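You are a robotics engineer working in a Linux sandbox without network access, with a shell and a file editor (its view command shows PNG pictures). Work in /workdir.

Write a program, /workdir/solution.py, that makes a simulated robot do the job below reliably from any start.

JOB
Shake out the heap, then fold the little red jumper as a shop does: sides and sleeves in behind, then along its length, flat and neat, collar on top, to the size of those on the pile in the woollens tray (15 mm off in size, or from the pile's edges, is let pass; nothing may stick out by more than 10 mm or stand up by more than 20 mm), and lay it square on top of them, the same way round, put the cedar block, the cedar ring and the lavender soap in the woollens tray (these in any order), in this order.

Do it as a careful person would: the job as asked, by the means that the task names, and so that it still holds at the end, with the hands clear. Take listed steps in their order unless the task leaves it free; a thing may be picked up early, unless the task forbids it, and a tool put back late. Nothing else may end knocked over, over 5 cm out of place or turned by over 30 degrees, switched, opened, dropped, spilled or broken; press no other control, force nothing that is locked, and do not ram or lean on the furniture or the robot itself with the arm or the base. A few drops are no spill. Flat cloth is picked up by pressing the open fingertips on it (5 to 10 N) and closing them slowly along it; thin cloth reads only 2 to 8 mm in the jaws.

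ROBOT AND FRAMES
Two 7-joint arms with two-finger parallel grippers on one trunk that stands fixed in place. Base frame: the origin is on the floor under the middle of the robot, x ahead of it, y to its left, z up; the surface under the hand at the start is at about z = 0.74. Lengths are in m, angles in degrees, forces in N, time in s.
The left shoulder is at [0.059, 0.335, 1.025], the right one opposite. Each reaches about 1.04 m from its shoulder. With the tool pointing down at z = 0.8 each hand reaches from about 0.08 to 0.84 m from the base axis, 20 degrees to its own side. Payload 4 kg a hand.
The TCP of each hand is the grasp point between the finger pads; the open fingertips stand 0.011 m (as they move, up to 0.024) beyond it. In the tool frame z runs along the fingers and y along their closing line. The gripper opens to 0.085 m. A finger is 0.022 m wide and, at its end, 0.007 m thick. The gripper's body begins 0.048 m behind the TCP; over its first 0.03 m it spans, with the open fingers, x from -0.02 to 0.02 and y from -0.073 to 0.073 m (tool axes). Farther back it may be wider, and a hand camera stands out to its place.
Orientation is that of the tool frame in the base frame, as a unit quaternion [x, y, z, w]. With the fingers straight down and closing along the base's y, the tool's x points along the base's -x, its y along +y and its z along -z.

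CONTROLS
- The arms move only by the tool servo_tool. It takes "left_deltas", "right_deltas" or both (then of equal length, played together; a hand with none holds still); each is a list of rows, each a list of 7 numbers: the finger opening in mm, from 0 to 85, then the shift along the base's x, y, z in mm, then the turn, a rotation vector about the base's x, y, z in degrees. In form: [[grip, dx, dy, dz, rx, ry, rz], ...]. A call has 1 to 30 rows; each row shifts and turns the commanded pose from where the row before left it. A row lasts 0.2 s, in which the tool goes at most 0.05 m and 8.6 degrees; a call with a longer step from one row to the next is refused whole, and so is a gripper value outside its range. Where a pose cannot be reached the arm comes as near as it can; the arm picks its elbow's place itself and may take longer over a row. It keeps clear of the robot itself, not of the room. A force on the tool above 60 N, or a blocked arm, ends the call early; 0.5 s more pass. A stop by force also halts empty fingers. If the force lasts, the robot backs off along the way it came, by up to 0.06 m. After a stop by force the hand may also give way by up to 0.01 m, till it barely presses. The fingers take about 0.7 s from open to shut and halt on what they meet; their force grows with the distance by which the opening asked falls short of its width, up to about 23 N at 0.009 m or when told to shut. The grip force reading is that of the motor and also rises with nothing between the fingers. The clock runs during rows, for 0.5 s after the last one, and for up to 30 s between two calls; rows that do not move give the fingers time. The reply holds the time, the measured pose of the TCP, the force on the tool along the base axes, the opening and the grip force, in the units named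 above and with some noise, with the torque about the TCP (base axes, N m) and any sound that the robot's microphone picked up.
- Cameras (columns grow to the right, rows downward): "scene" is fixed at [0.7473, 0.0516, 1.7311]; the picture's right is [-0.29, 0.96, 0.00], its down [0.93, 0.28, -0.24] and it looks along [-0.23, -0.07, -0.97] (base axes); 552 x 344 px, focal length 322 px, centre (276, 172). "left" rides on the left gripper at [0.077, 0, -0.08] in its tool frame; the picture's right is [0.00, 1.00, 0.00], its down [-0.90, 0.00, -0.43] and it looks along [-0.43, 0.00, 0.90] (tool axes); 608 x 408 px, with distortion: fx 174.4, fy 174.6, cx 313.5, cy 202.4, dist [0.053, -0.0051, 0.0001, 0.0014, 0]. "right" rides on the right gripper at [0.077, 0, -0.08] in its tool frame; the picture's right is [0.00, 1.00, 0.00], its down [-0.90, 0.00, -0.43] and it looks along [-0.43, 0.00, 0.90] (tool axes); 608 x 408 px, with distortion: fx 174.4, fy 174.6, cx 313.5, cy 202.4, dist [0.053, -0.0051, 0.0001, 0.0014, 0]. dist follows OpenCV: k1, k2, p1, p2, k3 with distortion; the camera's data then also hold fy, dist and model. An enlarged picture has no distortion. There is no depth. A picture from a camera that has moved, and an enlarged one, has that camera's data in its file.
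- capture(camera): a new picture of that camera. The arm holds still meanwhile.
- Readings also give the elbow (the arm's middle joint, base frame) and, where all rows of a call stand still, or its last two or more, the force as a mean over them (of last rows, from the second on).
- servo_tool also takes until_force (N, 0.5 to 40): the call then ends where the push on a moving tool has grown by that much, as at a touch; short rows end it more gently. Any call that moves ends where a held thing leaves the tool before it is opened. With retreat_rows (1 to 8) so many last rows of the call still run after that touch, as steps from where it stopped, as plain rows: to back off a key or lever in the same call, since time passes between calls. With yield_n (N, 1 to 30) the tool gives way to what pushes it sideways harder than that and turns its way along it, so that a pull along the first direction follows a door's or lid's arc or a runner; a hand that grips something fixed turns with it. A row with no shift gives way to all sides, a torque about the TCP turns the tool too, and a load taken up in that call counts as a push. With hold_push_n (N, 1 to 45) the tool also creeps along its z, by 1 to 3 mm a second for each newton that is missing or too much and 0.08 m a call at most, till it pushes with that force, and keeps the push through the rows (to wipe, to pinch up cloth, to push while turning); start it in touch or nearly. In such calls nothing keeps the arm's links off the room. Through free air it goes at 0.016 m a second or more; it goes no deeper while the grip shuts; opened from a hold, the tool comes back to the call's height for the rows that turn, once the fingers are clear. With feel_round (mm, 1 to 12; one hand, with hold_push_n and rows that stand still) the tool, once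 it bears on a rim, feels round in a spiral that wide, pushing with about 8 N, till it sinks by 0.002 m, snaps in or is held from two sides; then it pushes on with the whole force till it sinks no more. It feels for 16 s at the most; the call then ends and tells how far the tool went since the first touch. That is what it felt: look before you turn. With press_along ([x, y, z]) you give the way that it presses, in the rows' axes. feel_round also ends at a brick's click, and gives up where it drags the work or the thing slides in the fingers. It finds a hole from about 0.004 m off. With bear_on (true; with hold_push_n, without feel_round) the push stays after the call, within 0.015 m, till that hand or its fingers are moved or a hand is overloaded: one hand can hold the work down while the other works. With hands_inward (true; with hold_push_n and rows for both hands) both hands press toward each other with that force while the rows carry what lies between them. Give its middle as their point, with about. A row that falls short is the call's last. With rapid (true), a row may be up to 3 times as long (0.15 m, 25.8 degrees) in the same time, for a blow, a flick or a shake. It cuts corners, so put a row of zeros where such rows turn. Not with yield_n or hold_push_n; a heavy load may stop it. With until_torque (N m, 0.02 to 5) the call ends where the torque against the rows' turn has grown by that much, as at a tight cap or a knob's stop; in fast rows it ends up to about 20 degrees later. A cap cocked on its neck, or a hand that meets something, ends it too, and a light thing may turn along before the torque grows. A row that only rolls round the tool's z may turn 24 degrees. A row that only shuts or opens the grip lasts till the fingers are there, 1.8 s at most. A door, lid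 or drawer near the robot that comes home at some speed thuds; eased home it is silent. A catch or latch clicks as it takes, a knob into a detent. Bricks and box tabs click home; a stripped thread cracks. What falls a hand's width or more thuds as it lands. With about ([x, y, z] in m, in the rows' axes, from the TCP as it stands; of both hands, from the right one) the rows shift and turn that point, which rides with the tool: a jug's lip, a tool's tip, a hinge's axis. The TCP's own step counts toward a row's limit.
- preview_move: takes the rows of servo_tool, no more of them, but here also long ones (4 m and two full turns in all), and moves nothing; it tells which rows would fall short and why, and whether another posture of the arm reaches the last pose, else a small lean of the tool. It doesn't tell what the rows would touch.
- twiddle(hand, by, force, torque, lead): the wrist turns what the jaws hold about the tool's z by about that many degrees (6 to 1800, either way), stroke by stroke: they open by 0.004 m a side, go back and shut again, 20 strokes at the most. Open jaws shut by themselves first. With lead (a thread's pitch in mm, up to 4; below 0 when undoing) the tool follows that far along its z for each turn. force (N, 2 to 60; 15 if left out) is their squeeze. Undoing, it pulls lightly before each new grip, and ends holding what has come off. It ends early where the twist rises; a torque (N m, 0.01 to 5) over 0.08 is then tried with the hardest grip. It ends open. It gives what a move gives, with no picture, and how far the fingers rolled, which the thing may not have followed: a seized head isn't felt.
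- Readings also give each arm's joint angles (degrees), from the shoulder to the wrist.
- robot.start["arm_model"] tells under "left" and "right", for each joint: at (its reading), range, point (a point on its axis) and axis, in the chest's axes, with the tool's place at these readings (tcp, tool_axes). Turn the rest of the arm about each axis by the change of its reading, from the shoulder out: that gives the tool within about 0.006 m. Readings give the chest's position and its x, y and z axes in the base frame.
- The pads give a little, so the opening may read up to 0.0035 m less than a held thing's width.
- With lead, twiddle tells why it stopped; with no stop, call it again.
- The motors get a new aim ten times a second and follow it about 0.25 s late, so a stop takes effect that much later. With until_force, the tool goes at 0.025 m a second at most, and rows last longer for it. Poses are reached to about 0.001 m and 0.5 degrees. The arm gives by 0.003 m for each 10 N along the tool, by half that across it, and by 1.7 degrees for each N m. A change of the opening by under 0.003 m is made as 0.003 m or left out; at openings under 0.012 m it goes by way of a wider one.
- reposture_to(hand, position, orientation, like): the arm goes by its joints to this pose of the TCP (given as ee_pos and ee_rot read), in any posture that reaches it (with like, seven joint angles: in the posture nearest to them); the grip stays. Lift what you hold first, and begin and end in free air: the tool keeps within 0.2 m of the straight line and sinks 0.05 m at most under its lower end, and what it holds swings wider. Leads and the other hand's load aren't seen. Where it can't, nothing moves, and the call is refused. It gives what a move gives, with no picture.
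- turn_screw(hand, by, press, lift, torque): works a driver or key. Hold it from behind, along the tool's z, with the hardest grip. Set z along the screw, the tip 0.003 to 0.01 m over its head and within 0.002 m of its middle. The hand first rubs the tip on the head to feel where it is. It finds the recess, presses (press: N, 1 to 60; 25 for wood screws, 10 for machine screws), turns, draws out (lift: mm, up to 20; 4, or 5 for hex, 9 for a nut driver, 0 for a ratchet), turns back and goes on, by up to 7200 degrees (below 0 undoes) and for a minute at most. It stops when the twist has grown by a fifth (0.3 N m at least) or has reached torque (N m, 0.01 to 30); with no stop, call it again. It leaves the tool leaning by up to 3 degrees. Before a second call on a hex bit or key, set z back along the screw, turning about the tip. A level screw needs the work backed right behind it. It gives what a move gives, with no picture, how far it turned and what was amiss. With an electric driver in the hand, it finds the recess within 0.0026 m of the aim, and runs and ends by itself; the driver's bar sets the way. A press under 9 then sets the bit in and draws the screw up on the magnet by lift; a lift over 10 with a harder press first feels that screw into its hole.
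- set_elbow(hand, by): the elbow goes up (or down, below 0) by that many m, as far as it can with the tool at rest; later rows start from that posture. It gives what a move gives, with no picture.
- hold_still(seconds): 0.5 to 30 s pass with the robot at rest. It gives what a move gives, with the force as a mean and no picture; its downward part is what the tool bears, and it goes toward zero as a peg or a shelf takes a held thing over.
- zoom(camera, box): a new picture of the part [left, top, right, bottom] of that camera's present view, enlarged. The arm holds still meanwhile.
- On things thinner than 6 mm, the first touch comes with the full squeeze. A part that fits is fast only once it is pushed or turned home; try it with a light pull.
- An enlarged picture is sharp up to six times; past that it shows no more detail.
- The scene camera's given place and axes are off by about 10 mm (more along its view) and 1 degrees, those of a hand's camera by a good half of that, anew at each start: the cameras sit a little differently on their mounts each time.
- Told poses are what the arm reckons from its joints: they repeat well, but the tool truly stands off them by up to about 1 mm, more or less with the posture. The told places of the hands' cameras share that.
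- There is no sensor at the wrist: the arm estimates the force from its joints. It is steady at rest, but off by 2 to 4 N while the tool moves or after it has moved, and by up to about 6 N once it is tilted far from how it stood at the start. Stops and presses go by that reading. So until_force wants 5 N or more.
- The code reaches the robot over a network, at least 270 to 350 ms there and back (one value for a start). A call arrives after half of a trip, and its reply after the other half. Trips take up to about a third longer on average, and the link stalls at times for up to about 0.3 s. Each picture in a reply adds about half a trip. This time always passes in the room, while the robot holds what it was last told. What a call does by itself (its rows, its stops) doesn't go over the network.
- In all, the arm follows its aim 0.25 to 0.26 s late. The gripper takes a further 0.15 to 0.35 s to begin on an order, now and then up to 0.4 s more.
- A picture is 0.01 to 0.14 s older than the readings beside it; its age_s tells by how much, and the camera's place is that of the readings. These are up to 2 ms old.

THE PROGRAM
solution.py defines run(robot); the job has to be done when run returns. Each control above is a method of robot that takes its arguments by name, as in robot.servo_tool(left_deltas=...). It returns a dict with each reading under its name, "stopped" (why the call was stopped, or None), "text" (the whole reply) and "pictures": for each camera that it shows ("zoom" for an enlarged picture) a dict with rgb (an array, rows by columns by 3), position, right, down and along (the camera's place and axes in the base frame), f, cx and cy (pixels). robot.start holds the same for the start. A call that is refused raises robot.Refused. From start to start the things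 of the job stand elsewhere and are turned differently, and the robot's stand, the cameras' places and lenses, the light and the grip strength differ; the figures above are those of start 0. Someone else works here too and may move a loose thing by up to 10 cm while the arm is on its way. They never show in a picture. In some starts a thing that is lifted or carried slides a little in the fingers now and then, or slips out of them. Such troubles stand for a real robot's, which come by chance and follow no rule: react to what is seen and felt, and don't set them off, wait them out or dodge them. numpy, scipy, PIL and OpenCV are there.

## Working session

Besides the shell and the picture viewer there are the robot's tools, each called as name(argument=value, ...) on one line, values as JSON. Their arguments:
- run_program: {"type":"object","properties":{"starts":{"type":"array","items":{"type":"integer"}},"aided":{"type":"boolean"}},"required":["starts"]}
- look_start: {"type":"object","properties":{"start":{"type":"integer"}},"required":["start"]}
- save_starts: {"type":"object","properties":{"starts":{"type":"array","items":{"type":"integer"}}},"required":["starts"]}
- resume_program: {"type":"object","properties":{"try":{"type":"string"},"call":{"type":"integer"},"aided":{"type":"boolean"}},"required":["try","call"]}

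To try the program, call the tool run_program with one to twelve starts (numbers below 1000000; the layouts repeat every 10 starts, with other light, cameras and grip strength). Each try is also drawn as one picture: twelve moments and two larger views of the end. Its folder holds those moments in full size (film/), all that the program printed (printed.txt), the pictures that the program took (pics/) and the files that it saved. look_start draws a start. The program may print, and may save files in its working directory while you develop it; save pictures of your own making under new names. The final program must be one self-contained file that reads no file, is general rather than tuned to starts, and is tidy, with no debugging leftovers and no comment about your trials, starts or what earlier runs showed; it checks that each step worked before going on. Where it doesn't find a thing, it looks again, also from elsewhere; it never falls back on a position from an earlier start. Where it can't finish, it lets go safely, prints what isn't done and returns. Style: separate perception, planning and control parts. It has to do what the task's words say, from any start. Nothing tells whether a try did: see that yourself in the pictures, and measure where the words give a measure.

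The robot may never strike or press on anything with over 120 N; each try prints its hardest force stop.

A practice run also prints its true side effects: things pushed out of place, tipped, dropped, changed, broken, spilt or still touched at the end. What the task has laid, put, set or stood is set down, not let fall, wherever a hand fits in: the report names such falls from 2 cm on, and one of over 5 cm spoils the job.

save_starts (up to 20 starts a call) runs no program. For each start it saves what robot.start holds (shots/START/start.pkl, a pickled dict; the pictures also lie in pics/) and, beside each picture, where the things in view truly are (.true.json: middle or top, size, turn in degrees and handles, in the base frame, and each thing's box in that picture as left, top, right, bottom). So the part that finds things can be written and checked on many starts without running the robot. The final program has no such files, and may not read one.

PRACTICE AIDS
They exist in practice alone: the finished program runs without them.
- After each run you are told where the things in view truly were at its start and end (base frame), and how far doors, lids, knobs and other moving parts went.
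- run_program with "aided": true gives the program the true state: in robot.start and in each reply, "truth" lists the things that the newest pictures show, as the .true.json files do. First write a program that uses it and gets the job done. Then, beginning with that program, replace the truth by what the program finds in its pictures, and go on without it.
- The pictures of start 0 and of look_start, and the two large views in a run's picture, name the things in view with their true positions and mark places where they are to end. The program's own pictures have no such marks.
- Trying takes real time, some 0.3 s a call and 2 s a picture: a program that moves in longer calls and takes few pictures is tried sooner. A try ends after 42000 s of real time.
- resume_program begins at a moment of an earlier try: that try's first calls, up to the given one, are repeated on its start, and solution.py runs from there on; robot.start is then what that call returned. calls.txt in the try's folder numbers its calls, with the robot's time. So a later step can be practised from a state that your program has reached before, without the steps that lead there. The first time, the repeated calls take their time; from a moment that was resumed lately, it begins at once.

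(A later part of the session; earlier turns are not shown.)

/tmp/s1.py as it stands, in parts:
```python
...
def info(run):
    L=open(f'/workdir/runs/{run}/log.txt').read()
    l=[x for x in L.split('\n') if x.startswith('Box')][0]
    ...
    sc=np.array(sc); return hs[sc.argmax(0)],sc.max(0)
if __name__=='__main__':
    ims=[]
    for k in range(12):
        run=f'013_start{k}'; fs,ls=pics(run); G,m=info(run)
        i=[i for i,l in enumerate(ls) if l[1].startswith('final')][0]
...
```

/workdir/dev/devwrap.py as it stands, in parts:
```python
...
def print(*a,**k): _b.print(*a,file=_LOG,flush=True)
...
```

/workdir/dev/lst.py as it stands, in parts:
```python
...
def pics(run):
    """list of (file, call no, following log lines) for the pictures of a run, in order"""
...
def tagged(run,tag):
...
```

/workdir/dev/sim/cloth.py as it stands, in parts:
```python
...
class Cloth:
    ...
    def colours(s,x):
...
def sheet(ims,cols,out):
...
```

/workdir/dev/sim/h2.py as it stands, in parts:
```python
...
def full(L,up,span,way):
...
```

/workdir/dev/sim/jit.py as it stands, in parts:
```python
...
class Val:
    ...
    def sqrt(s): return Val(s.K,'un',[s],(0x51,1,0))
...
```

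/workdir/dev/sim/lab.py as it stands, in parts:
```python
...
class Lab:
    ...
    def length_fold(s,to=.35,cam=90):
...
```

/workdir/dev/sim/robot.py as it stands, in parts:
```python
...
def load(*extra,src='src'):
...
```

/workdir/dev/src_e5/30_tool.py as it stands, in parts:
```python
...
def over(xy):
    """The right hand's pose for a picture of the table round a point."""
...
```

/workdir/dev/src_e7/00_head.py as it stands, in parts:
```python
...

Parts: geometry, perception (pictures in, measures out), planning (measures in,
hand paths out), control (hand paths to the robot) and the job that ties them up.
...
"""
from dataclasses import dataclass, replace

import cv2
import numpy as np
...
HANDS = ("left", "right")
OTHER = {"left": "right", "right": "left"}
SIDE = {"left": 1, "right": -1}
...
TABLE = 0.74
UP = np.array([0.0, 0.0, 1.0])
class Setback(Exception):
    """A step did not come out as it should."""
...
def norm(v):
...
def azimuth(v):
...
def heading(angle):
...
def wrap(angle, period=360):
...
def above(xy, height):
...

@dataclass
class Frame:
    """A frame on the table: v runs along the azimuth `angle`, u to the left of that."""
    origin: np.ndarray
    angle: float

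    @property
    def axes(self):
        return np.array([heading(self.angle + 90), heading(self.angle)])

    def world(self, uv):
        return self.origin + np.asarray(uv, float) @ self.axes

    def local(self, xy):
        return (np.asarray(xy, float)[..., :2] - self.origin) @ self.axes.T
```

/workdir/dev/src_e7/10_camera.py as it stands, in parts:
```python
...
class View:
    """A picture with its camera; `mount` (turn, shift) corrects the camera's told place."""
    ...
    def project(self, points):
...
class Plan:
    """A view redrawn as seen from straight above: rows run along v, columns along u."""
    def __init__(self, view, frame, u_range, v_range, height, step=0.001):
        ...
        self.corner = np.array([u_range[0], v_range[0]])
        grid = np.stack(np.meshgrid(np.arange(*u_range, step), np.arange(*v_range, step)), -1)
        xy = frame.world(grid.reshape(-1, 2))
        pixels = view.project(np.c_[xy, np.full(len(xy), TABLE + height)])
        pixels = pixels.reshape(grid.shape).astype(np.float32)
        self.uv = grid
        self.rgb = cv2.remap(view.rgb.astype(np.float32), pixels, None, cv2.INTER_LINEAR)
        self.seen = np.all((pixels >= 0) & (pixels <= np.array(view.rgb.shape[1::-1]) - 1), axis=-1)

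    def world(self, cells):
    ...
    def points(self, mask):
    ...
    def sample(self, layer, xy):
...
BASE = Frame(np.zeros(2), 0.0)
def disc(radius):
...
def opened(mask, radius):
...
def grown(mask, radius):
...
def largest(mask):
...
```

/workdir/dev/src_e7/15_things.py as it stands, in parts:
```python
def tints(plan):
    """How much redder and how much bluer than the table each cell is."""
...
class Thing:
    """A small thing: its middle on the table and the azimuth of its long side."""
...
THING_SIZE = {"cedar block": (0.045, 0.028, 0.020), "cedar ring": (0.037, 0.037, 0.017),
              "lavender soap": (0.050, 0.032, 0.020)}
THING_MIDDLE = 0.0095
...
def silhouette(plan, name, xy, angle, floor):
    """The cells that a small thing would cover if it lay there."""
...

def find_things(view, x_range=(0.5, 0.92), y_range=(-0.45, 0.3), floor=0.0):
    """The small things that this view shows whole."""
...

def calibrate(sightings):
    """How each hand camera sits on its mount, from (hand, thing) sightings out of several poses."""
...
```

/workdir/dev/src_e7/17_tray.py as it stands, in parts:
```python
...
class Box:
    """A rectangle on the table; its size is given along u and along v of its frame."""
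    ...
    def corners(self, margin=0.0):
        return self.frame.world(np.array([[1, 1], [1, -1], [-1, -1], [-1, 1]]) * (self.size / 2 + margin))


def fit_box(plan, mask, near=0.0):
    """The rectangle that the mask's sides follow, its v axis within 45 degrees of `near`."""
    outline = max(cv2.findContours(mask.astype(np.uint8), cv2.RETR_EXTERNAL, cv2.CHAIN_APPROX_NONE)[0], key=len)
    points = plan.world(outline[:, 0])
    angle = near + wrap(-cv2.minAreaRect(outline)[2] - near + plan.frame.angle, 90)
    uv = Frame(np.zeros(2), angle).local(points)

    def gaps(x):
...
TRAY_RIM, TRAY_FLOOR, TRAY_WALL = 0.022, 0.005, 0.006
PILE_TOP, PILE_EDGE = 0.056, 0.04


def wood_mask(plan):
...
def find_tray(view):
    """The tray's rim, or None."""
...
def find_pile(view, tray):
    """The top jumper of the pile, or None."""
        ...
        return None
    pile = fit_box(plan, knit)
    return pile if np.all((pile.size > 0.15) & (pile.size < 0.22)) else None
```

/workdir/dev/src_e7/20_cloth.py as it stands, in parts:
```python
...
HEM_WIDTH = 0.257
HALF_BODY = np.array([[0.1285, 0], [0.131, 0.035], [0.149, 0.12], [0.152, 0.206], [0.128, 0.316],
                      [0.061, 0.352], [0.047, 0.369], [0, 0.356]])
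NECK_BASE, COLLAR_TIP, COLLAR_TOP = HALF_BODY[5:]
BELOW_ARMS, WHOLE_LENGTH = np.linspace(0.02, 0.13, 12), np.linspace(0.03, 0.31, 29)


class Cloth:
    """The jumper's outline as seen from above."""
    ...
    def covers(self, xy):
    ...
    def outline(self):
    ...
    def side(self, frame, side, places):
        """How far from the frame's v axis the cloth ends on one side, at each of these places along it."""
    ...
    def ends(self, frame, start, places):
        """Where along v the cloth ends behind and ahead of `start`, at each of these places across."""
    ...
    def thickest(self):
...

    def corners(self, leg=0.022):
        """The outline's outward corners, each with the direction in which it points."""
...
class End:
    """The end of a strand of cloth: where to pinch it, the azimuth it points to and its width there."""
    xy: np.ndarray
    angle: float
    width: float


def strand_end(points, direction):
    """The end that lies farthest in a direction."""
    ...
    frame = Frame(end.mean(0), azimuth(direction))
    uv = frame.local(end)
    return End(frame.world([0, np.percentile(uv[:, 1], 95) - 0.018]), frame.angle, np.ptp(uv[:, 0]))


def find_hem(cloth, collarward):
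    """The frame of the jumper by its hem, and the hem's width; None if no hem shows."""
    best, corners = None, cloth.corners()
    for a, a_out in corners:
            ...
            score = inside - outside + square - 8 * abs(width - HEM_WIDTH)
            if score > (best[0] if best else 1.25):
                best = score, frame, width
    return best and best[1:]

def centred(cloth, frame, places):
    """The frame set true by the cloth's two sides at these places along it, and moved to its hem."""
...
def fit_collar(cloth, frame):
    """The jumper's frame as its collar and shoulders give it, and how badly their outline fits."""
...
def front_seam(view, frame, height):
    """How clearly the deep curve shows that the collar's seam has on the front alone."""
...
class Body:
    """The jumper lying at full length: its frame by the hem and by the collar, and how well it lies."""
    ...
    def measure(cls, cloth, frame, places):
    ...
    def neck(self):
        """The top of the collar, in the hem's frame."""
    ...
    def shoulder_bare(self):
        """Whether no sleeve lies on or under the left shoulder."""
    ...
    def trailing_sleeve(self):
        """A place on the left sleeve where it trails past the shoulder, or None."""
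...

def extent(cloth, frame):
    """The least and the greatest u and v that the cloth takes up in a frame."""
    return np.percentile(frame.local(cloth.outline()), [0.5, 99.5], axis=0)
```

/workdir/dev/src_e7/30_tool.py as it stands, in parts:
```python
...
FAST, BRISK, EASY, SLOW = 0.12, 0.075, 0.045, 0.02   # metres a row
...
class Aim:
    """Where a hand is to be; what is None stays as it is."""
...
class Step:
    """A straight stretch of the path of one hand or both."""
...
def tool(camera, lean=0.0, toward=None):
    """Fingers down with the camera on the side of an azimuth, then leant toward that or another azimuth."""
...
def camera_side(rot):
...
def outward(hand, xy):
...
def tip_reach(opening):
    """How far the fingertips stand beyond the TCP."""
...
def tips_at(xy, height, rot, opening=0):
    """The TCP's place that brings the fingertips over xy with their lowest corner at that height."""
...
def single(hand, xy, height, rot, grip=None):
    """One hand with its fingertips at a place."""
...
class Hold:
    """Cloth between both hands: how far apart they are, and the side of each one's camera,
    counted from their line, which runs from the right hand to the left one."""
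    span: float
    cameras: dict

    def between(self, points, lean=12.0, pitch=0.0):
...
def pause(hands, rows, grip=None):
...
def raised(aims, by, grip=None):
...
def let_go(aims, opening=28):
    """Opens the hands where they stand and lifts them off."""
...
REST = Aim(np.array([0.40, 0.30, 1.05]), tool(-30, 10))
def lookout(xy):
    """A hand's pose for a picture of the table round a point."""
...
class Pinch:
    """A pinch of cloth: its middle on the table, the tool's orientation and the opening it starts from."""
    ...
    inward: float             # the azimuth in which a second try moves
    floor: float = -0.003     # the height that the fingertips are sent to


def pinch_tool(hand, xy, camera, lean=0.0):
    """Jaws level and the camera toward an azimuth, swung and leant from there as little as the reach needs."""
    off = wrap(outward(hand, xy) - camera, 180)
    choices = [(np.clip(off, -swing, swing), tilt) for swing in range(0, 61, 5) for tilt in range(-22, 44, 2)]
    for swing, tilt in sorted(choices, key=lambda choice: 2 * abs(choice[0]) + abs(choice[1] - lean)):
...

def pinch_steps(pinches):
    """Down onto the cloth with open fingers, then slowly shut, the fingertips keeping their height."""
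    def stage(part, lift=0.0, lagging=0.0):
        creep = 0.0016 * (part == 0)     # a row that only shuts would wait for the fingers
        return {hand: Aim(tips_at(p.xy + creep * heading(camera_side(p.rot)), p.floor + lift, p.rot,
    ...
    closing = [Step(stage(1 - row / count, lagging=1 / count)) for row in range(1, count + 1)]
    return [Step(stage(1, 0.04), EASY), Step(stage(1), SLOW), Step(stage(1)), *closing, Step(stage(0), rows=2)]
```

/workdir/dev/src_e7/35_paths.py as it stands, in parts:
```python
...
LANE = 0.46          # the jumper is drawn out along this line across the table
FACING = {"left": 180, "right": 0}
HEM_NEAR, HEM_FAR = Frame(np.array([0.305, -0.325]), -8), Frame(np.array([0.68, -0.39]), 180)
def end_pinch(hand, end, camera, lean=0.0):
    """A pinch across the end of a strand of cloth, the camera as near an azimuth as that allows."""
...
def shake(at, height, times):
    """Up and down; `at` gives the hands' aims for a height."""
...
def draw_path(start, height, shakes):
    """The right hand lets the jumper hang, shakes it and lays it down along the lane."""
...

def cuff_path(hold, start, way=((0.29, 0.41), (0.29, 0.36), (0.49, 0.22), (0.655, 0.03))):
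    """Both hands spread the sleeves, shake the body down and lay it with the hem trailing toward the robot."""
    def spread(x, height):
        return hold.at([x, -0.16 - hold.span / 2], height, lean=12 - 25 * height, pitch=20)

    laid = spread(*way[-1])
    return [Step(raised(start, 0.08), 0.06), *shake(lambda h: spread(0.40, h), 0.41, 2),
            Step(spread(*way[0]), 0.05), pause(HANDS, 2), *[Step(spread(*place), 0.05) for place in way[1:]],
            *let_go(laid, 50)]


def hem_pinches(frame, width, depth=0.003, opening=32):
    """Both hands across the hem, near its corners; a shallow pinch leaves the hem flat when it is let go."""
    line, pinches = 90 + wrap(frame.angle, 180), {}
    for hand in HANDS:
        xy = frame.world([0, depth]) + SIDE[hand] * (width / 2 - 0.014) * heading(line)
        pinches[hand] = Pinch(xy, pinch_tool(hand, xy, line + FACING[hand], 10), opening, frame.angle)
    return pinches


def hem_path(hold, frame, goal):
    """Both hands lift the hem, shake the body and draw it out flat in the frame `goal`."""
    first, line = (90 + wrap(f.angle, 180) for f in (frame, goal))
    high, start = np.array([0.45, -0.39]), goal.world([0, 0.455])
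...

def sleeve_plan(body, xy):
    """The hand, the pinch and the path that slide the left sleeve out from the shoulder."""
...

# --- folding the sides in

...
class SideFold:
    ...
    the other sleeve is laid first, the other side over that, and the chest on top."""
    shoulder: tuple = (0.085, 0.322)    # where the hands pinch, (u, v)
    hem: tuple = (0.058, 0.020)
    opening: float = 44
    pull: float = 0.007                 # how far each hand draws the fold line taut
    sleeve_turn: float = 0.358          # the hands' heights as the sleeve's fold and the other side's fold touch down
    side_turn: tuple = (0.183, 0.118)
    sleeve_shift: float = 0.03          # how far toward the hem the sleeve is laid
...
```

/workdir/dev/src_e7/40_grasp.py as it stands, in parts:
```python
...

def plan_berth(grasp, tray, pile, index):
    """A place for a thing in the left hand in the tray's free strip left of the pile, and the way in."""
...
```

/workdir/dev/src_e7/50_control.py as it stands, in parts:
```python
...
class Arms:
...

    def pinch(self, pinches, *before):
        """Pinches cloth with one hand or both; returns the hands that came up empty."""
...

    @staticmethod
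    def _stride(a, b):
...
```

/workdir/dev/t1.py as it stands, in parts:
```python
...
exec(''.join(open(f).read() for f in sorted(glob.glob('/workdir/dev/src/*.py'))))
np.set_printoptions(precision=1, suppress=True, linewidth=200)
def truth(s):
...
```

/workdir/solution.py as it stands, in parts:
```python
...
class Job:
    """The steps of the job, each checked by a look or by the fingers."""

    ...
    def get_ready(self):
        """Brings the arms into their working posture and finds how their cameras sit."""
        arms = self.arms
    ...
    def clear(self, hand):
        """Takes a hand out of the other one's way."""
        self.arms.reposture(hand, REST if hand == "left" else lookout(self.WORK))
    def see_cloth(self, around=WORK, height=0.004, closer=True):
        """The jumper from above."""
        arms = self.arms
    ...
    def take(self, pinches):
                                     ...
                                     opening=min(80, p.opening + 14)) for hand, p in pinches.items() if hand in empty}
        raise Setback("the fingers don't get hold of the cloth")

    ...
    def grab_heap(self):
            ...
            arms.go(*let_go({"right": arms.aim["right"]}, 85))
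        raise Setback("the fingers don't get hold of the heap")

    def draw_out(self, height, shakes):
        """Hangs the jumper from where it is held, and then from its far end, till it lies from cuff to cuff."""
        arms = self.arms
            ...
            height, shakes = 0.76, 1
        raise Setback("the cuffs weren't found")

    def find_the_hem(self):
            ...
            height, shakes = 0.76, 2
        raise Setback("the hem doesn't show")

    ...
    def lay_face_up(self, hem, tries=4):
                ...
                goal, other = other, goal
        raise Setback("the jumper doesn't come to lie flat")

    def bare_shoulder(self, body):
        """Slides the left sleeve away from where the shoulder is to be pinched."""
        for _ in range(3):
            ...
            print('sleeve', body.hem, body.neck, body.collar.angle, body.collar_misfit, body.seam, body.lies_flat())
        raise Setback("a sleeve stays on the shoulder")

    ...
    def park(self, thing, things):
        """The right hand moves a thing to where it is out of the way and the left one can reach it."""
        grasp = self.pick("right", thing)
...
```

View /tmp/b.png

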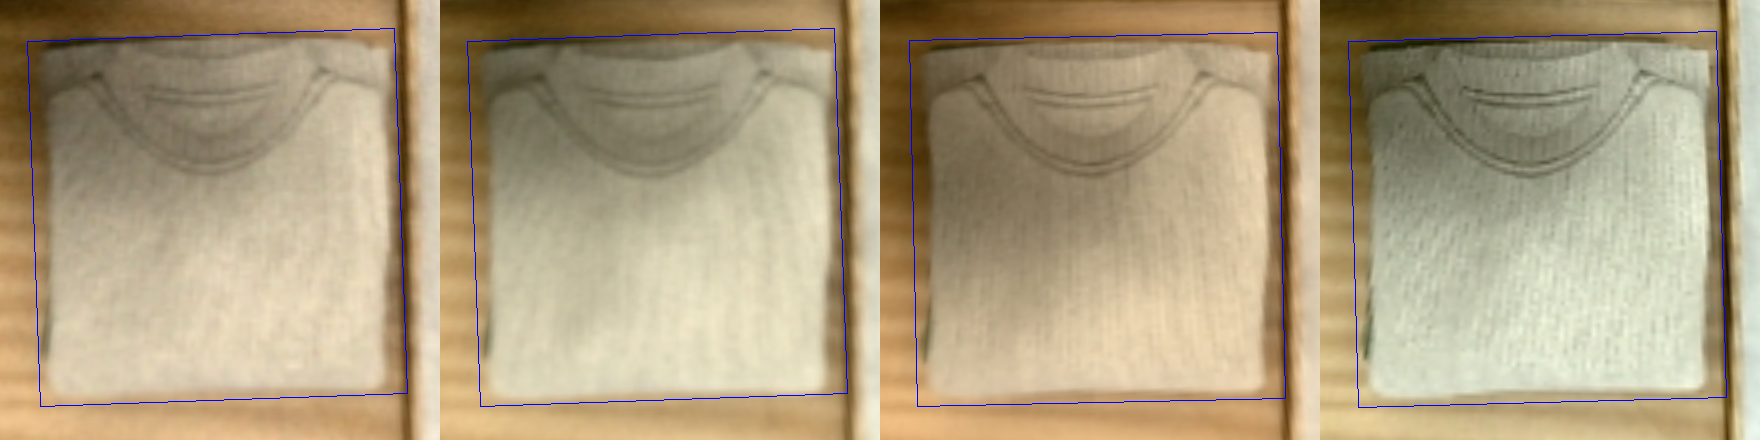

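```bash
cd /workdir/dev; sed -i 's/^np.set_printoptions(precision=1,/np.set_printoptions(precision=3,/' t1.py; cat > /tmp/s3.py <<'EOF'
exec(open('/tmp/s1.py').read().split("if __name__")[0])
for k in range(12):
    run=f'013_start{k}'; fs,ls=pics(run); G,m=info(run)
    L=open(f'/workdir/runs/{run}/log.txt').read(); fin=[x for x in L.split('\n') if x.startswith('final')]
    t0=find_tray(View(load(tagged(run,'Box')[0]),m['left']))
    for i,l in zip([i for i,l in enumerate(ls) if l[1].startswith('final')],fin):
        T=eval(l[6:l.index(" {'name': 'folded")])
        c=Cloth(View(load(fs[i]),m['left']),.073,.001)
        vs=np.linspace(-.06,.04,11); us=np.linspace(-.055,.055,12)
        Lf,R=(c.side(G,s,vs) for s in(1,-1)); e=c.ends(G,0,us); E=extent(c,G)
        t=find_tray(View(load(fs[i-1]),m['left']))
        mm=lambda x:np.round(1000*np.array(x)).astype(int)
        print(k,'L',mm(Lf[[0,5,10]]),'R',mm(R[[0,5,10]]),'ridge',mm(e[0][[0,6,11]]),'neck',mm(e[1][6]),'true neck',mm(G.local(T['neck'][:2])),'ext',mm(E.T.ravel()),'Tq',mm(G.local(T['corners'])).ravel(),'tray',t and (mm(t.frame.origin-t0.frame.origin),round(t.frame.angle-t0.frame.angle,1)))
EOF
OMP_NUM_THREADS=1 python /tmp/s3.py
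```

```text
0 L [81 86 92] R [65 72 76] ridge [-81 -85 -81] neck 88 true neck [19 85] ext [-85  93 -85  97] Tq [ 81 -75 -65 -73 -79  73  79  81] tray (array([0, 0]), np.float64(-0.0))
0 L [83 87 93] R [64 73 75] ridge [-82 -87 -83] neck 90 true neck [19 86] ext [-85  94 -87  98] Tq [ 82 -78 -65 -74 -78  75  79  82] tray (array([0, 0]), np.float64(0.1))
1 L [73 78 87] R [77 85 86] ridge [-76 -76 -74] neck 105 true neck [ 0 96] ext [-88  88 -76 104] Tq [-74 -69 -80  80  72  96  69 -70] tray (array([0, 0]), np.float64(0.3))
1 L [73 78 87] R [77 86 86] ridge [-76 -76 -74] neck 105 true neck [ 0 96] ext [-87  88 -76 104] Tq [-74 -69 -80  80  72  96  69 -70] tray (array([0, 0]), np.float64(0.3))
2 L [78 52 53] R [94 98 99] ridge [-81 -78   0] neck 92 true neck [-30  91] ext [-99  89 -81  98] Tq [ -90  -73 -101   76   49   85   79  -65] tray (array([0, 0]), np.float64(-0.1))
2 L [78 53 54] R [94 99 97] ridge [-84 -84   0] neck 94 true neck [-29  95] ext [-99  90 -85  99] Tq [-90 -78 -99  79  51  85  79 -66] tray (array([0, 1]), np.float64(0.0))
3 L [90 68 75] R [87 90 88] ridge [-83 -88 -88] neck 90 true neck [-10  90] ext [-90  90 -87  96] Tq [ 79 -83 -88 -72 -84  76  78  73] tray (array([1, 0]), np.float64(-0.0))
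3 L [90 68 75] R [88 91 87] ridge [-83 -87 -88] neck 91 true neck [-9 90] ext [-90  90 -87  96] Tq [ 79 -83 -88 -72 -84  76  78  73] tray (array([2, 0]), np.float64(-0.1))
4 L [81 82 86] R [85 86 86] ridge [-86 -87 -86] neck 85 true neck [ 1 87] ext [-87  86 -87  91] Tq [ 69 -76 -87 -73 -84  75  87  65] tray (array([-1,  0]), np.float64(0.1))
4 L [80 81 86] R [85 86 86] ridge [-88 -91 -89] neck 85 true neck [ 2 87] ext [-86  86 -90  92] Tq [ 70 -78 -87 -75 -83  75  88  64] tray (array([-1,  1]), np.float64(-0.0))
5 L [56 54 53] R [ 95  96 100] ridge [-77 -73   0] neck 103 true neck [-39  97] ext [-101   86  -76  103] Tq [ -94  -70 -105   87   36  101   77  -67] tray (array([ 1, -1]), np.float64(-0.1))
5 L [78 54 53] R [95 95 94] ridge [-77 -74   0] neck 103 true neck [-37  97] ext [-97  87 -76 103] Tq [ -94  -70 -103   86   37  101   77  -68] tray (array([0, 0]), np.float64(0.0))
6 L [76 79 82] R [87 86 86] ridge [-92 -91 -87] neck 70 true neck [ 9 71] ext [-88  82 -91  89] Tq [ 78 -78 -85 -77 -74  73  82  73] tray (array([0, 0]), np.float64(-0.1))
6 L [76 79 82] R [86 85 86] ridge [-93 -93 -88] neck 76 true neck [ 9 78] ext [-87  83 -92  89] Tq [ 78 -79 -85 -80 -75  73  83  72] tray (array([0, 0]), np.float64(-0.0))
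7 L [92 82 88] R [84 86 86] ridge [-89 -91 -90] neck 83 true neck [ 3 83] ext [-85  92 -91  92] Tq [-81 -80 -81  73  85  72  69 -88] tray (array([0, 1]), np.float64(0.0))
7 L [92 82 87] R [84 86 86] ridge [-89 -91 -90] neck 83 true neck [ 3 83] ext [-85  92 -91  92] Tq [-81 -80 -81  73  85  72  69 -88] tray (array([0, 2]), np.float64(0.1))
8 L [66 59 59] R [ 95  99 103] ridge [-82 -79 -71] neck 95 true neck [-33  91] ext [-104   84  -81   98] Tq [ -90  -74 -106   75   49   89   85  -52] tray (array([0, 0]), np.float64(0.0))
8 L [70 58 59] R [ 94 101 103] ridge [-84 -84 -74] neck 96 true neck [-33  92] ext [-104   84  -85   98] Tq [ -91  -82 -106   75   48   89   85  -57] tray (array([0, 0]), np.float64(0.1))
9 L [78 82 88] R [76 85 87] ridge [-78 -80 -78] neck 91 true neck [ 3 92] ext [-88  89 -80 104] Tq [ 70 -71 -67 -75 -90  80  85  84] tray (array([0, 0]), np.float64(0.1))
9 L [78 82 87] R [76 85 86] ridge [-78 -80 -78] neck 91 true neck [ 3 92] ext [-87  87 -79 104] Tq [ 70 -71 -67 -75 -89  80  85  84] tray (array([0, 0]), np.float64(0.1))
10 L [80 82 84] R [84 86 86] ridge [-87 -90 -89] neck 89 true neck [ 2 80] ext [-86  83 -90  93] Tq [ 77 -85 -74 -81 -81  71  81  76] tray (array([0, 0]), np.float64(0.1))
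10 L [80 82 84] R [84 82 86] ridge [-88 -92 -89] neck 89 true neck [ 2 80] ext [-86  83 -91  93] Tq [ 78 -85 -73 -81 -80  71  81  76] tray (array([1, 1]), np.float64(0.0))
11 L [87 89 89] R [71 66 74] ridge [-94 -90 -90] neck 77 true neck [16 78] ext [-86  90 -93  91] Tq [-80 -79 -73  65  75  90  91 -80] tray (array([0, 0]), np.float64(0.1))
11 L [87 89 89] R [71 66 74] ridge [-94 -90 -90] neck 77 true neck [16 78] ext [-86  90 -93  91] Tq [-80 -79 -73  65  75  90  91 -80] tray (array([0, 0]), np.float64(0.1))
```

```bash
cd /workdir/dev; cat > /tmp/s4.py <<'EOF'
exec(open('/tmp/s1.py').read().split("if __name__")[0])
ims=[]
for k in (0,1,2,3,5,6,7,8,9,10,11):
    run=f'013_start{k}'; fs,ls=pics(run); G,m=info(run)
    t0=find_tray(View(load(tagged(run,'Box')[0]),m['left']))
    v=View(load(tagged(run,'things')[-1]),m['left']); p=Plan(v,t0.frame,(0.02,.16),(-.15,.15),.015,.001)
    big=Plan(v,t0.frame,(-.3,.2),(-.15,.5),.015,.001); r,b=tints(big); r=r[:300,320:460]; b=b[:300,320:460]
    g=lambda x:cv2.applyColorMap(np.clip(x*255,0,255).astype(np.uint8),cv2.COLORMAP_JET)[::-1,::-1]
    ims.append(np.hstack([np.clip(p.rgb[::-1,::-1,::-1]*230/np.percentile(p.rgb,98),0,255).astype(np.uint8),g(r),g(b+.7)]))
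sheet(ims,4,'/tmp/b.png')
EOF
OMP_NUM_THREADS=1 python /tmp/s4.py; grep -A12 "^final" ../runs/013_start4/log.txt | cut -c1-170 | sed -n 1,45p
```

```text
final {'name': 'little red jumper', 'centre': [0.409, 0.059, 0.814], 'corners': [[0.354, 0.13, 0.825], [0.354, -0.026, 0.814], [0.502, -0.025, 0.81], [0.496, 0.146, 0.803
[116] servo n5r 11s t=303.2 L[0.432,0.209,0.9] w84.8 F[0.9,-2.3,1.1] q[-21,38,-1,116,-56,67,153]
[117] capture left T [[0.363,0.129,0.823],[0.375,0.036,0.816],[0.474,0.045,0.808],[0.481,0.084,0.805]] [0.516, 0.059, 0.804] 0.2 0.844
[118] zoom left
[119] servo n2r 4s t=305.9 L[0.432,0.21,1.001] w84.8 F[0.9,-0.4,1.1] q[24,13,27,105,-29,67,105]
[120] servo n5r 5s t=308.4 L[0.38,0.106,0.889] w60.1 F[0.6,1.5,1.4] q[86,50,88,112,-53,74,21]
[121] servo n3 33s t=309.9 L[0.38,0.106,0.831] w60.3 F[-0.6,-0.5,6.2] q[82,54,81,116,-60,68,26]
[122] servo n2 54s t=311.1 L[0.381,0.106,0.893] w60.1 F[-0.2,0.4,0.0] q[86,49,88,112,-52,74,21]
[123] servo n2 31s t=312.5 L[0.378,0.015,0.889] w60.1 F[-0.6,1.1,0.9] q[90,55,85,102,-56,79,8]
[124] servo n3 37s t=313.9 L[0.379,0.016,0.83] w60.1 F[0.0,0.9,5.0] q[88,59,80,105,-62,73,11]
[125] servo n2 54s t=315.1 L[0.378,0.015,0.893] w60.1 F[0.9,0.8,1.2] q[90,54,85,102,-55,79,8]
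[126] servo n2r 16s t=317.1 L[0.478,0.058,0.888] w60.1 F[0.3,0.8,0.3] q[73,56,80,91,-56,81,14]
[127] servo n3 24s t=318.6 L[0.478,0.058,0.829] w60.1 F[-0.4,1.6,1.7] q[72,61,76,95,-62,76,17]
--
final {'name': 'little red jumper', 'centre': [0.408, 0.059, 0.812], 'corners': [[0.352, 0.131, 0.822], [0.352, -0.026, 0.809], [0.502, -0.024, 0.81], [0.495, 0.147, 0.80
[132] servo n5r 10s t=327.5 L[0.431,0.209,0.9] w85.3 F[0.8,-3.5,0.5] q[116,-64,109,118,5,39,93]
[133] capture left T [[0.361,0.13,0.821],[0.375,0.037,0.813],[0.475,0.045,0.806],[0.481,0.084,0.805]] [0.516, 0.06, 0.804] 0.21 0.84
[134] zoom left
[135] servo n2r 5s t=330.7 L[0.431,0.21,0.999] w85.3 F[0.3,0.0,2.1] q[128,-26,108,106,6,59,71]
[136] servo n4r 8s t=335.1 L[0.602,0.039,1.096] w85.3 F[1.3,0.8,1.4] q[176,-47,100,58,53,89,-20]
     text: left hand out of reach, approached as far as the arm can: row 4 (row 4: joint 1 at its end (1 is at the shoulder); short by 0.027 m and 6.0 degrees)
     SHORT {'left': (array([0.62 , 0.022, 1.106]), 5.7)}
Traceback (most recent call last):
  File "solution.py", line 1397, in run
    try: _run(p)
         ~~~~^^^
  File "solution.py", line 1359, in run
```

View /tmp/b.png

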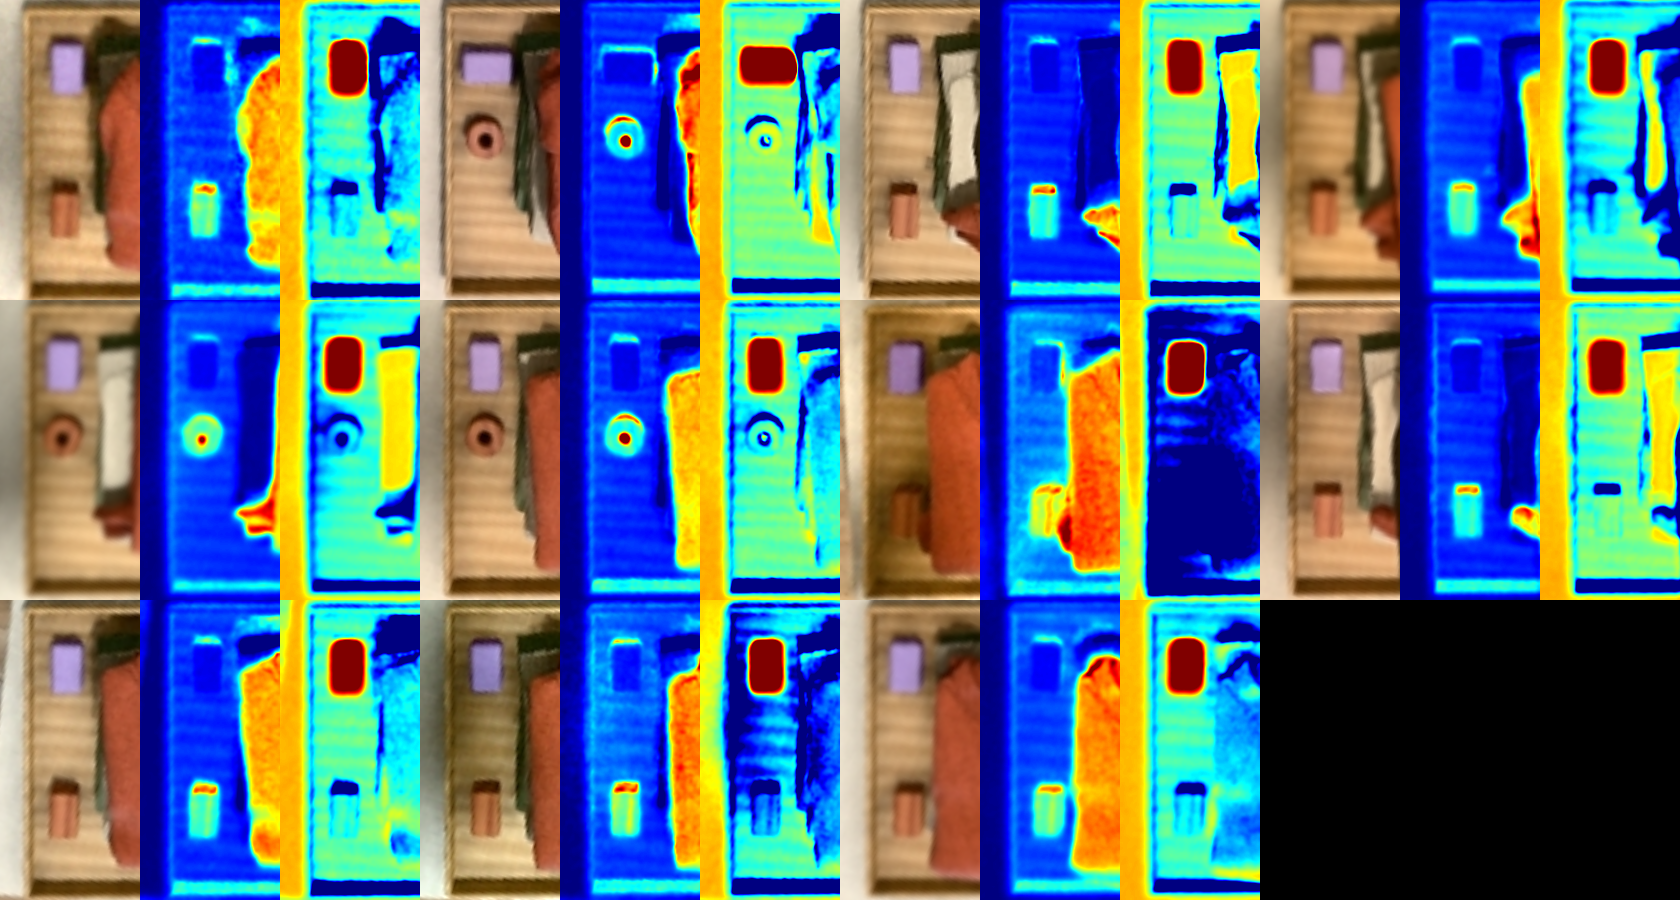

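```bash
cd /workdir/dev; cat > /tmp/s5.py <<'EOF'
exec(open('/tmp/s1.py').read().split("if __name__")[0])
ims=[]
for k in range(12):
    run=f'013_start{k}'; fs,ls=pics(run); G,m=info(run)
    f,l=[(f,l) for f,l in zip(fs,ls) if l[1].startswith('strip')][0]
    mm=re.search(r'array\((\[.*?\])\), angle=np.float64\((.*?)\)',l[1]); F=Frame(np.array(eval(mm[1])),float(mm[2]))
    c=Cloth(View(load(f),m['right']),.01); b=Body.measure(c,F,WHOLE_LENGTH)
    plan=Plan(c.view,b.hem,(-.11,.11),(-0.01,.37),.01)
    light=np.log(plan.rgb[...,0]+4)
    lines=cv2.GaussianBlur(cv2.morphologyEx(cv2.GaussianBlur(light,(0,0),1.0),cv2.MORPH_BLACKHAT,disc(5)),(0,0),.7)
    xy=b.hem.world(plan.uv); inner=~grown(~c.covers(xy),4)
    q=b.collar.local(xy)-[0,.36]; inner&=np.hypot(q[...,0],q[...,1])>.073
    print(k,round(b.seam,3),[int((largest((lines>t)&inner)).sum()) for t in(.1,.15,.2,.3)],b.neck)
    im=cv2.applyColorMap(np.clip(lines*800,0,255).astype(np.uint8),cv2.COLORMAP_JET); im[~inner]//=3; ims.append(im[::-1,::-1])
sheet(ims,6,'/tmp/b.png')
EOF
OMP_NUM_THREADS=1 python /tmp/s5.py
```

```text
0 0.03 [259, 200, 132, 5] [0.007 0.348]
1 0.031 [149, 111, 49, 23] [0.002 0.343]
2 0.032 [66, 13, 2, 0] [0.001 0.351]
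3 0.035 [625, 469, 358, 214] [-0.002  0.344]
4 0.033 [20, 10, 3, 0] [0.002 0.354]
5 0.038 [99, 29, 12, 0] [0.003 0.352]
6 0.037 [564, 449, 317, 120] [0.005 0.341]
7 0.027 [64, 23, 0, 0] [0.006 0.351]
8 0.031 [113, 28, 5, 0] [-0.001  0.35 ]
9 0.029 [46, 26, 11, 0] [0.004 0.351]
10 0.03 [56, 25, 16, 4] [0.   0.35]
11 0.036 [125, 90, 61, 38] [0.006 0.346]
```

View /tmp/b.png

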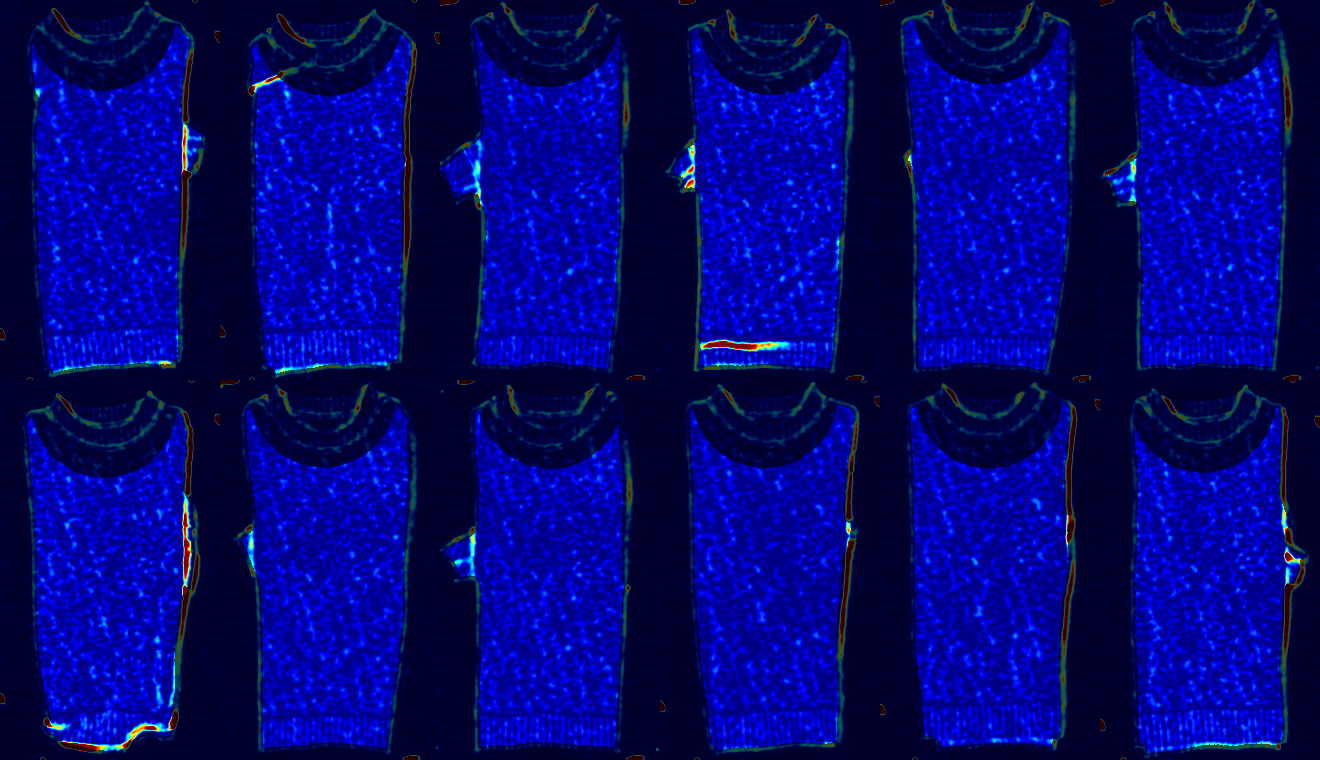

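```bash
cd /workdir/dev; python - <<'EOF'
import re
def sub(f,a,b,n=1):
    s=open(f).read(); assert s.count(a)>=1,(f,a); assert n==0 or s.count(a)==n,(f,a,s.count(a)); open(f,'w').write(s.replace(a,b))

# ---- things
s=open('src/15_things.py').read()
i,j=s.index('def find_things('),s.index('def calibrate(')
s=s[:i]+'''def things_in(plan, lavender, cedar):
    """The small things that these two masks of a plan show whole."""
    floor, lit = plan.height - THING_MIDDLE, plan.seen & (plan.rgb.max(-1) > 26)
    things = []
    for names, mask in ((["lavender soap"], lavender), (["cedar block", "cedar ring"], cedar)):
        count, labels, stats, _ = cv2.connectedComponentsWithStats(opened(lit & mask, 2).astype(np.uint8))
        for label in range(1, count):
            left, top, columns, rows, area = stats[label]
            if not 500 < area < 3800:
                continue
            u, v = plan.corner + np.array([left + columns / 2, top + rows / 2]) * plan.step
            patch = Plan(plan.view, plan.frame, (u - 0.05, u + 0.05), (v - 0.05, v + 0.05), plan.height)
            solid = ndimage.binary_fill_holes(plan.sample(labels == label, plan.frame.world(patch.uv)) > 0.5)
            if not patch.seen[grown(solid, 3)].all():
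                continue
            xy = patch.points(solid).mean(0)
            fits = []
            for name in names:
                for angle in [0] if name == "cedar ring" else range(0, 180, 3):
                    shape = silhouette(patch, name, xy, angle, floor)
                    fits.append(((shape & solid).sum() / (shape | solid).sum(), name, angle))
            fit, name, angle = max(fits)
            if fit > 0.78:
                things.append(Thing(name, xy, angle, plan.view.project(above(xy, plan.height))[0], plan.view))
    return things


def find_things(view):
    """The small things on the table."""
    plan = Plan(view, BASE, (-0.45, 0.35), (0.5, 0.92), THING_MIDDLE)
    red, blue = tints(plan)
    return things_in(plan, blue > 0.2, red > 0.33)


'''+s[j:]
open('src/15_things.py','w').write(s)

open('src/17_tray.py','a').write('''

def things_in_tray(view, tray):
    """The small things in the tray's free strip, told from its floor by their colours."""
    half = tray.size / 2 - TRAY_WALL - 0.003
    plan = Plan(view, tray.frame, (half[0] - 0.08, half[0]), (-half[1], half[1]), TRAY_FLOOR + THING_MIDDLE)
    red, blue = (tint - np.median(tint) for tint in tints(plan))
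    return things_in(plan, blue > 0.45, red > 0.13)
''')

# ---- cloth
sub('src/20_cloth.py','NECK_BASE, COLLAR_TIP, COLLAR_TOP = HALF_BODY[5:]','NECK_BASE, COLLAR_TOP = HALF_BODY[5], HALF_BODY[7]')
sub('src/20_cloth.py','''    def corners(self, leg=0.022):''','''    def lengthwise(self, near):
        """The azimuth of the cloth's long axis, pointing the way nearest to `near`."""
        axis = np.linalg.eigh(np.cov(self.points.T))[1][:, 1]
        return near + wrap(azimuth(axis) - near, 180)

    def extent(self, frame):
        """The least and the greatest u and v that the cloth takes up in a frame."""
        return np.percentile(frame.local(self.outline()), [0.3, 99.7], axis=0)

    def differs(self, other, xy):
        """Whether another look shows the cloth lying otherwise near a place."""
        near = np.linalg.norm(self.plan.uv - BASE.local(xy), axis=-1) < 0.045
        return opened(near & other.plan.seen & (self.mask != other.mask), 4).any()

    def corners(self, leg=0.022):''')
sub('src/20_cloth.py','''    """The end of a strand of cloth: where to pinch it, the azimuth it points to and its width there."""
    xy: np.ndarray
    angle: float
    width: float
''','''    """The end of a strand of cloth: where to pinch it and the azimuth that it points to."""
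    xy: np.ndarray
    angle: float
''')
sub('src/20_cloth.py','''    uv = frame.local(end)
    return End(frame.world([0, np.percentile(uv[:, 1], 95) - 0.018]), frame.angle, np.ptp(uv[:, 0]))


def find_hem(cloth, collarward):
    """The frame of the jumper by its hem, and the hem's width; None if no hem shows."""''','''    return End(frame.world([0, np.percentile(frame.local(end)[:, 1], 95) - 0.018]), frame.angle)


class Strand:
    """The jumper drawn out across the table, with its end on the left and that on the right."""

    def __init__(self, cloth):
        self.cloth = cloth
        self.left, self.right = (strand_end(cloth.points, heading(90 * side)) for side in (1, -1))
        self.cuff_to_cuff = norm(self.left.xy - self.right.xy) > 0.61


@dataclass
class Hem:
    """The jumper's frame as its hem gives it, and the hem's width."""
    cloth: Cloth
    frame: Frame
    width: float


def find_hem(cloth, collarward):
    """The hem, with the body lying about that azimuth from it; None if no hem shows."""''')
sub('src/20_cloth.py','''    best, corners = None, cloth.corners()''','''    best, hem, corners = 1.25, None, cloth.corners()''')
sub('src/20_cloth.py','''            if score > (best[0] if best else 1.25):
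                best = score, frame, width
    return best and best[1:]''','''            if score > best:
                best, hem = score, Hem(cloth, frame, width)
    return hem''')
s=open('src/20_cloth.py').read()
i,j=s.index('@dataclass\nclass Body:'),s.index('    @property\n    def left(self):')
s=s[:i]+'''class Spread:
    """The jumper with its collar showing, near a frame that has v toward the collar."""

    def __init__(self, cloth, frame):
        self.cloth = cloth
        self.collar, misfit = fit_collar(cloth, frame)
        self.shows_collar = misfit < 1.7
        self.front_up = front_seam(cloth.view, self.collar, cloth.plan.height) > 0.012

    def creased(self, frame, u_range, v_range):
        """Whether the dark line of a pleat runs over that part of the cloth, the collar left out."""
        plan = Plan(self.cloth.view, frame, u_range, v_range, self.cloth.plan.height)
        light = cv2.GaussianBlur(np.log(plan.rgb[..., 0] + 4), (0, 0), 1.0)
        lines = cv2.GaussianBlur(cv2.morphologyEx(light, cv2.MORPH_BLACKHAT, disc(5)), (0, 0), 0.7)
        xy = frame.world(plan.uv)
        plain = ~grown(~self.cloth.covers(xy), 4) & (np.linalg.norm(self.collar.local(xy) - COLLAR_TOP, axis=-1) > 0.07)
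        return largest(plain & (lines > 0.15)).sum() > 70


class FullLength(Spread):
    """The jumper lying at full length; its sides, at these places along it, give the frame of its hem."""

    def __init__(self, cloth, frame, places):
        self.hem = centred(cloth, frame, places)
        super().__init__(cloth, self.hem)
        self.neck = self.hem.local(self.collar.world(COLLAR_TOP))

    def sides(self, places):
        """How far the cloth reaches to the left and to the right at these places along it."""
        return np.array([self.cloth.side(self.hem, side, places) for side in (1, -1)])


class Body(FullLength):
    """The jumper spread out, before any fold."""

    def __init__(self, hem):
        super().__init__(hem.cloth, hem.frame, np.linspace(0.02, 0.13, 12))

    def lies_flat(self):
        places = np.linspace(0.03, 0.13, 6)
        narrow = (2 * np.interp(places, *HALF_BODY[:4, ::-1].T) - self.sides(places).sum(0)).max()
        return (self.shows_collar and narrow < 0.04 and abs(self.neck[0]) < 0.025 and self.neck[1] > 0.335
                and abs(self.collar.angle - self.hem.angle) < 12)

'''+s[j:s.index('\n\ndef extent(')]
s=s.replace('BELOW_ARMS, WHOLE_LENGTH = np.linspace(0.02, 0.13, 12), np.linspace(0.03, 0.31, 29)\n','')
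s+='''

def failed(checks):
    return [fault for fault, passed in checks.items() if not passed]


class Strip(FullLength):
    """The jumper with its sides folded in."""

    def __init__(self, cloth, collarward):
        angle = cloth.lengthwise(collarward)
        frame = Frame(cloth.points.mean(0) - 0.18 * heading(angle), angle)
        super().__init__(cloth, frame, np.linspace(0.03, 0.31, 29))
        self.chest = np.median(self.sides(np.linspace(0.2, 0.31, 12)), axis=1)

    def faults(self, width):
        """What would keep it from making a neat packet of that width."""
        low, high = self.cloth.extent(self.hem)
        return failed({
            "the collar isn't on top": self.shows_collar and self.front_up,
            "the collar is off the middle": abs(self.neck[0]) < 0.014,
            "the strip is rucked up": self.neck[1] > 0.337 and not self.creased(self.hem, (-0.08, 0.08), (0.012, 0.34)),
            "the strip's width is off": abs(self.chest.sum() + STRIP_SPREAD - width) < 0.012,
            "something sticks out of the strip": max(np.array([high[0], -low[0]]) - self.chest) < 0.012
            and high[1] < self.neck[1] + 0.022})


def relief(plan, other):
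    """The height of each cell of a plan, from how the knit matches in a second view, and how well it does."""
    def knit(view, height):
        light = np.log(plan.redrawn(view, height)[..., 0] + 4)
        return cv2.GaussianBlur(light, (0, 0), 0.7) - cv2.GaussianBlur(light, (0, 0), 3)

    def mean(layer):
        return cv2.GaussianBlur(layer, (0, 0), 4)

    heights = PILE_TOP + np.arange(0, 0.075, 0.001)
    pairs = ((knit(plan.view, height), knit(other, height)) for height in heights)
    match = np.array([mean(a * b) / np.sqrt(mean(a * a) * mean(b * b) + 1e-12) for a, b in pairs])
    return heights[match.argmax(0)], match.max(0)


class Packet(Spread):
    """The folded jumper on the pile, from two views; its measures are in the pile's frame."""

    HEIGHT = PILE_TOP + 0.019       # of its outline

    def __init__(self, views, pile):
        cloth, frame = Cloth(views[0], self.HEIGHT), pile.frame
        super().__init__(cloth, Frame(frame.world([0, -0.27]), frame.angle))
        self.pile, self.extent = pile, cloth.extent(frame)
        left, right = (np.median(cloth.side(frame, side, np.linspace(-0.06, 0.05, 12))) for side in (1, -1))
        fold = np.median(cloth.ends(frame, 0, np.linspace(-0.06, 0.06, 13))[0])
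        self.edges = np.array([[-right, fold], [left, frame.local(self.collar.world(COLLAR_TOP))[1] + 0.01]])
        plan = Plan(views[0], frame, (-0.1, 0.1), (-0.1, 0.1), self.HEIGHT)
        heights, match = relief(plan, views[1])
        sure = opened(cloth.covers(frame.world(plan.uv)) & (match > 0.55), 4)
        self.heights, self.places = heights[sure], plan.points(sure)

    def bulge(self):
        """The place that stands up too far, or None."""
        if not len(self.heights):
            return None
        top = np.percentile(self.heights, 99)
        if top < min(np.median(self.heights) + 0.017, PILE_TOP + 0.043):
            return None
        return self.places[np.argsort(self.heights)[int(0.995 * len(self.heights))]]

    def faults(self):
        size = self.pile.size
        return failed({
            "the collar isn't on top": self.shows_collar and self.front_up,
            "the packet is rucked up": not self.creased(self.pile.frame, (-0.08, 0.08), (-0.075, 0.06)),
            "the packet's size is off": np.abs(np.ptp(self.edges, axis=0) - size).max() < 0.01,
            "the packet isn't square on the pile": np.abs(np.abs(self.edges) - size / 2).max() < 0.011
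            and abs(self.collar.angle - self.pile.frame.angle) < 8,
            "something sticks out of the packet": np.abs(self.extent - self.edges).max() < 0.009,
            "something stands up from the packet": self.bulge() is None})
'''
s=s.replace("NECK_BASE, COLLAR_TOP = HALF_BODY[5], HALF_BODY[7]\n","NECK_BASE, COLLAR_TOP = HALF_BODY[5], HALF_BODY[7]\nSTRIP_SPREAD = 0.006     # how much wider the chest comes to lie when it is folded over the rest\n")
open('src/20_cloth.py','w').write(s)

# ---- Plan.redrawn
sub('src/10_camera.py','''        grid = np.stack(np.meshgrid(np.arange(*u_range, step), np.arange(*v_range, step)), -1)
        xy = frame.world(grid.reshape(-1, 2))
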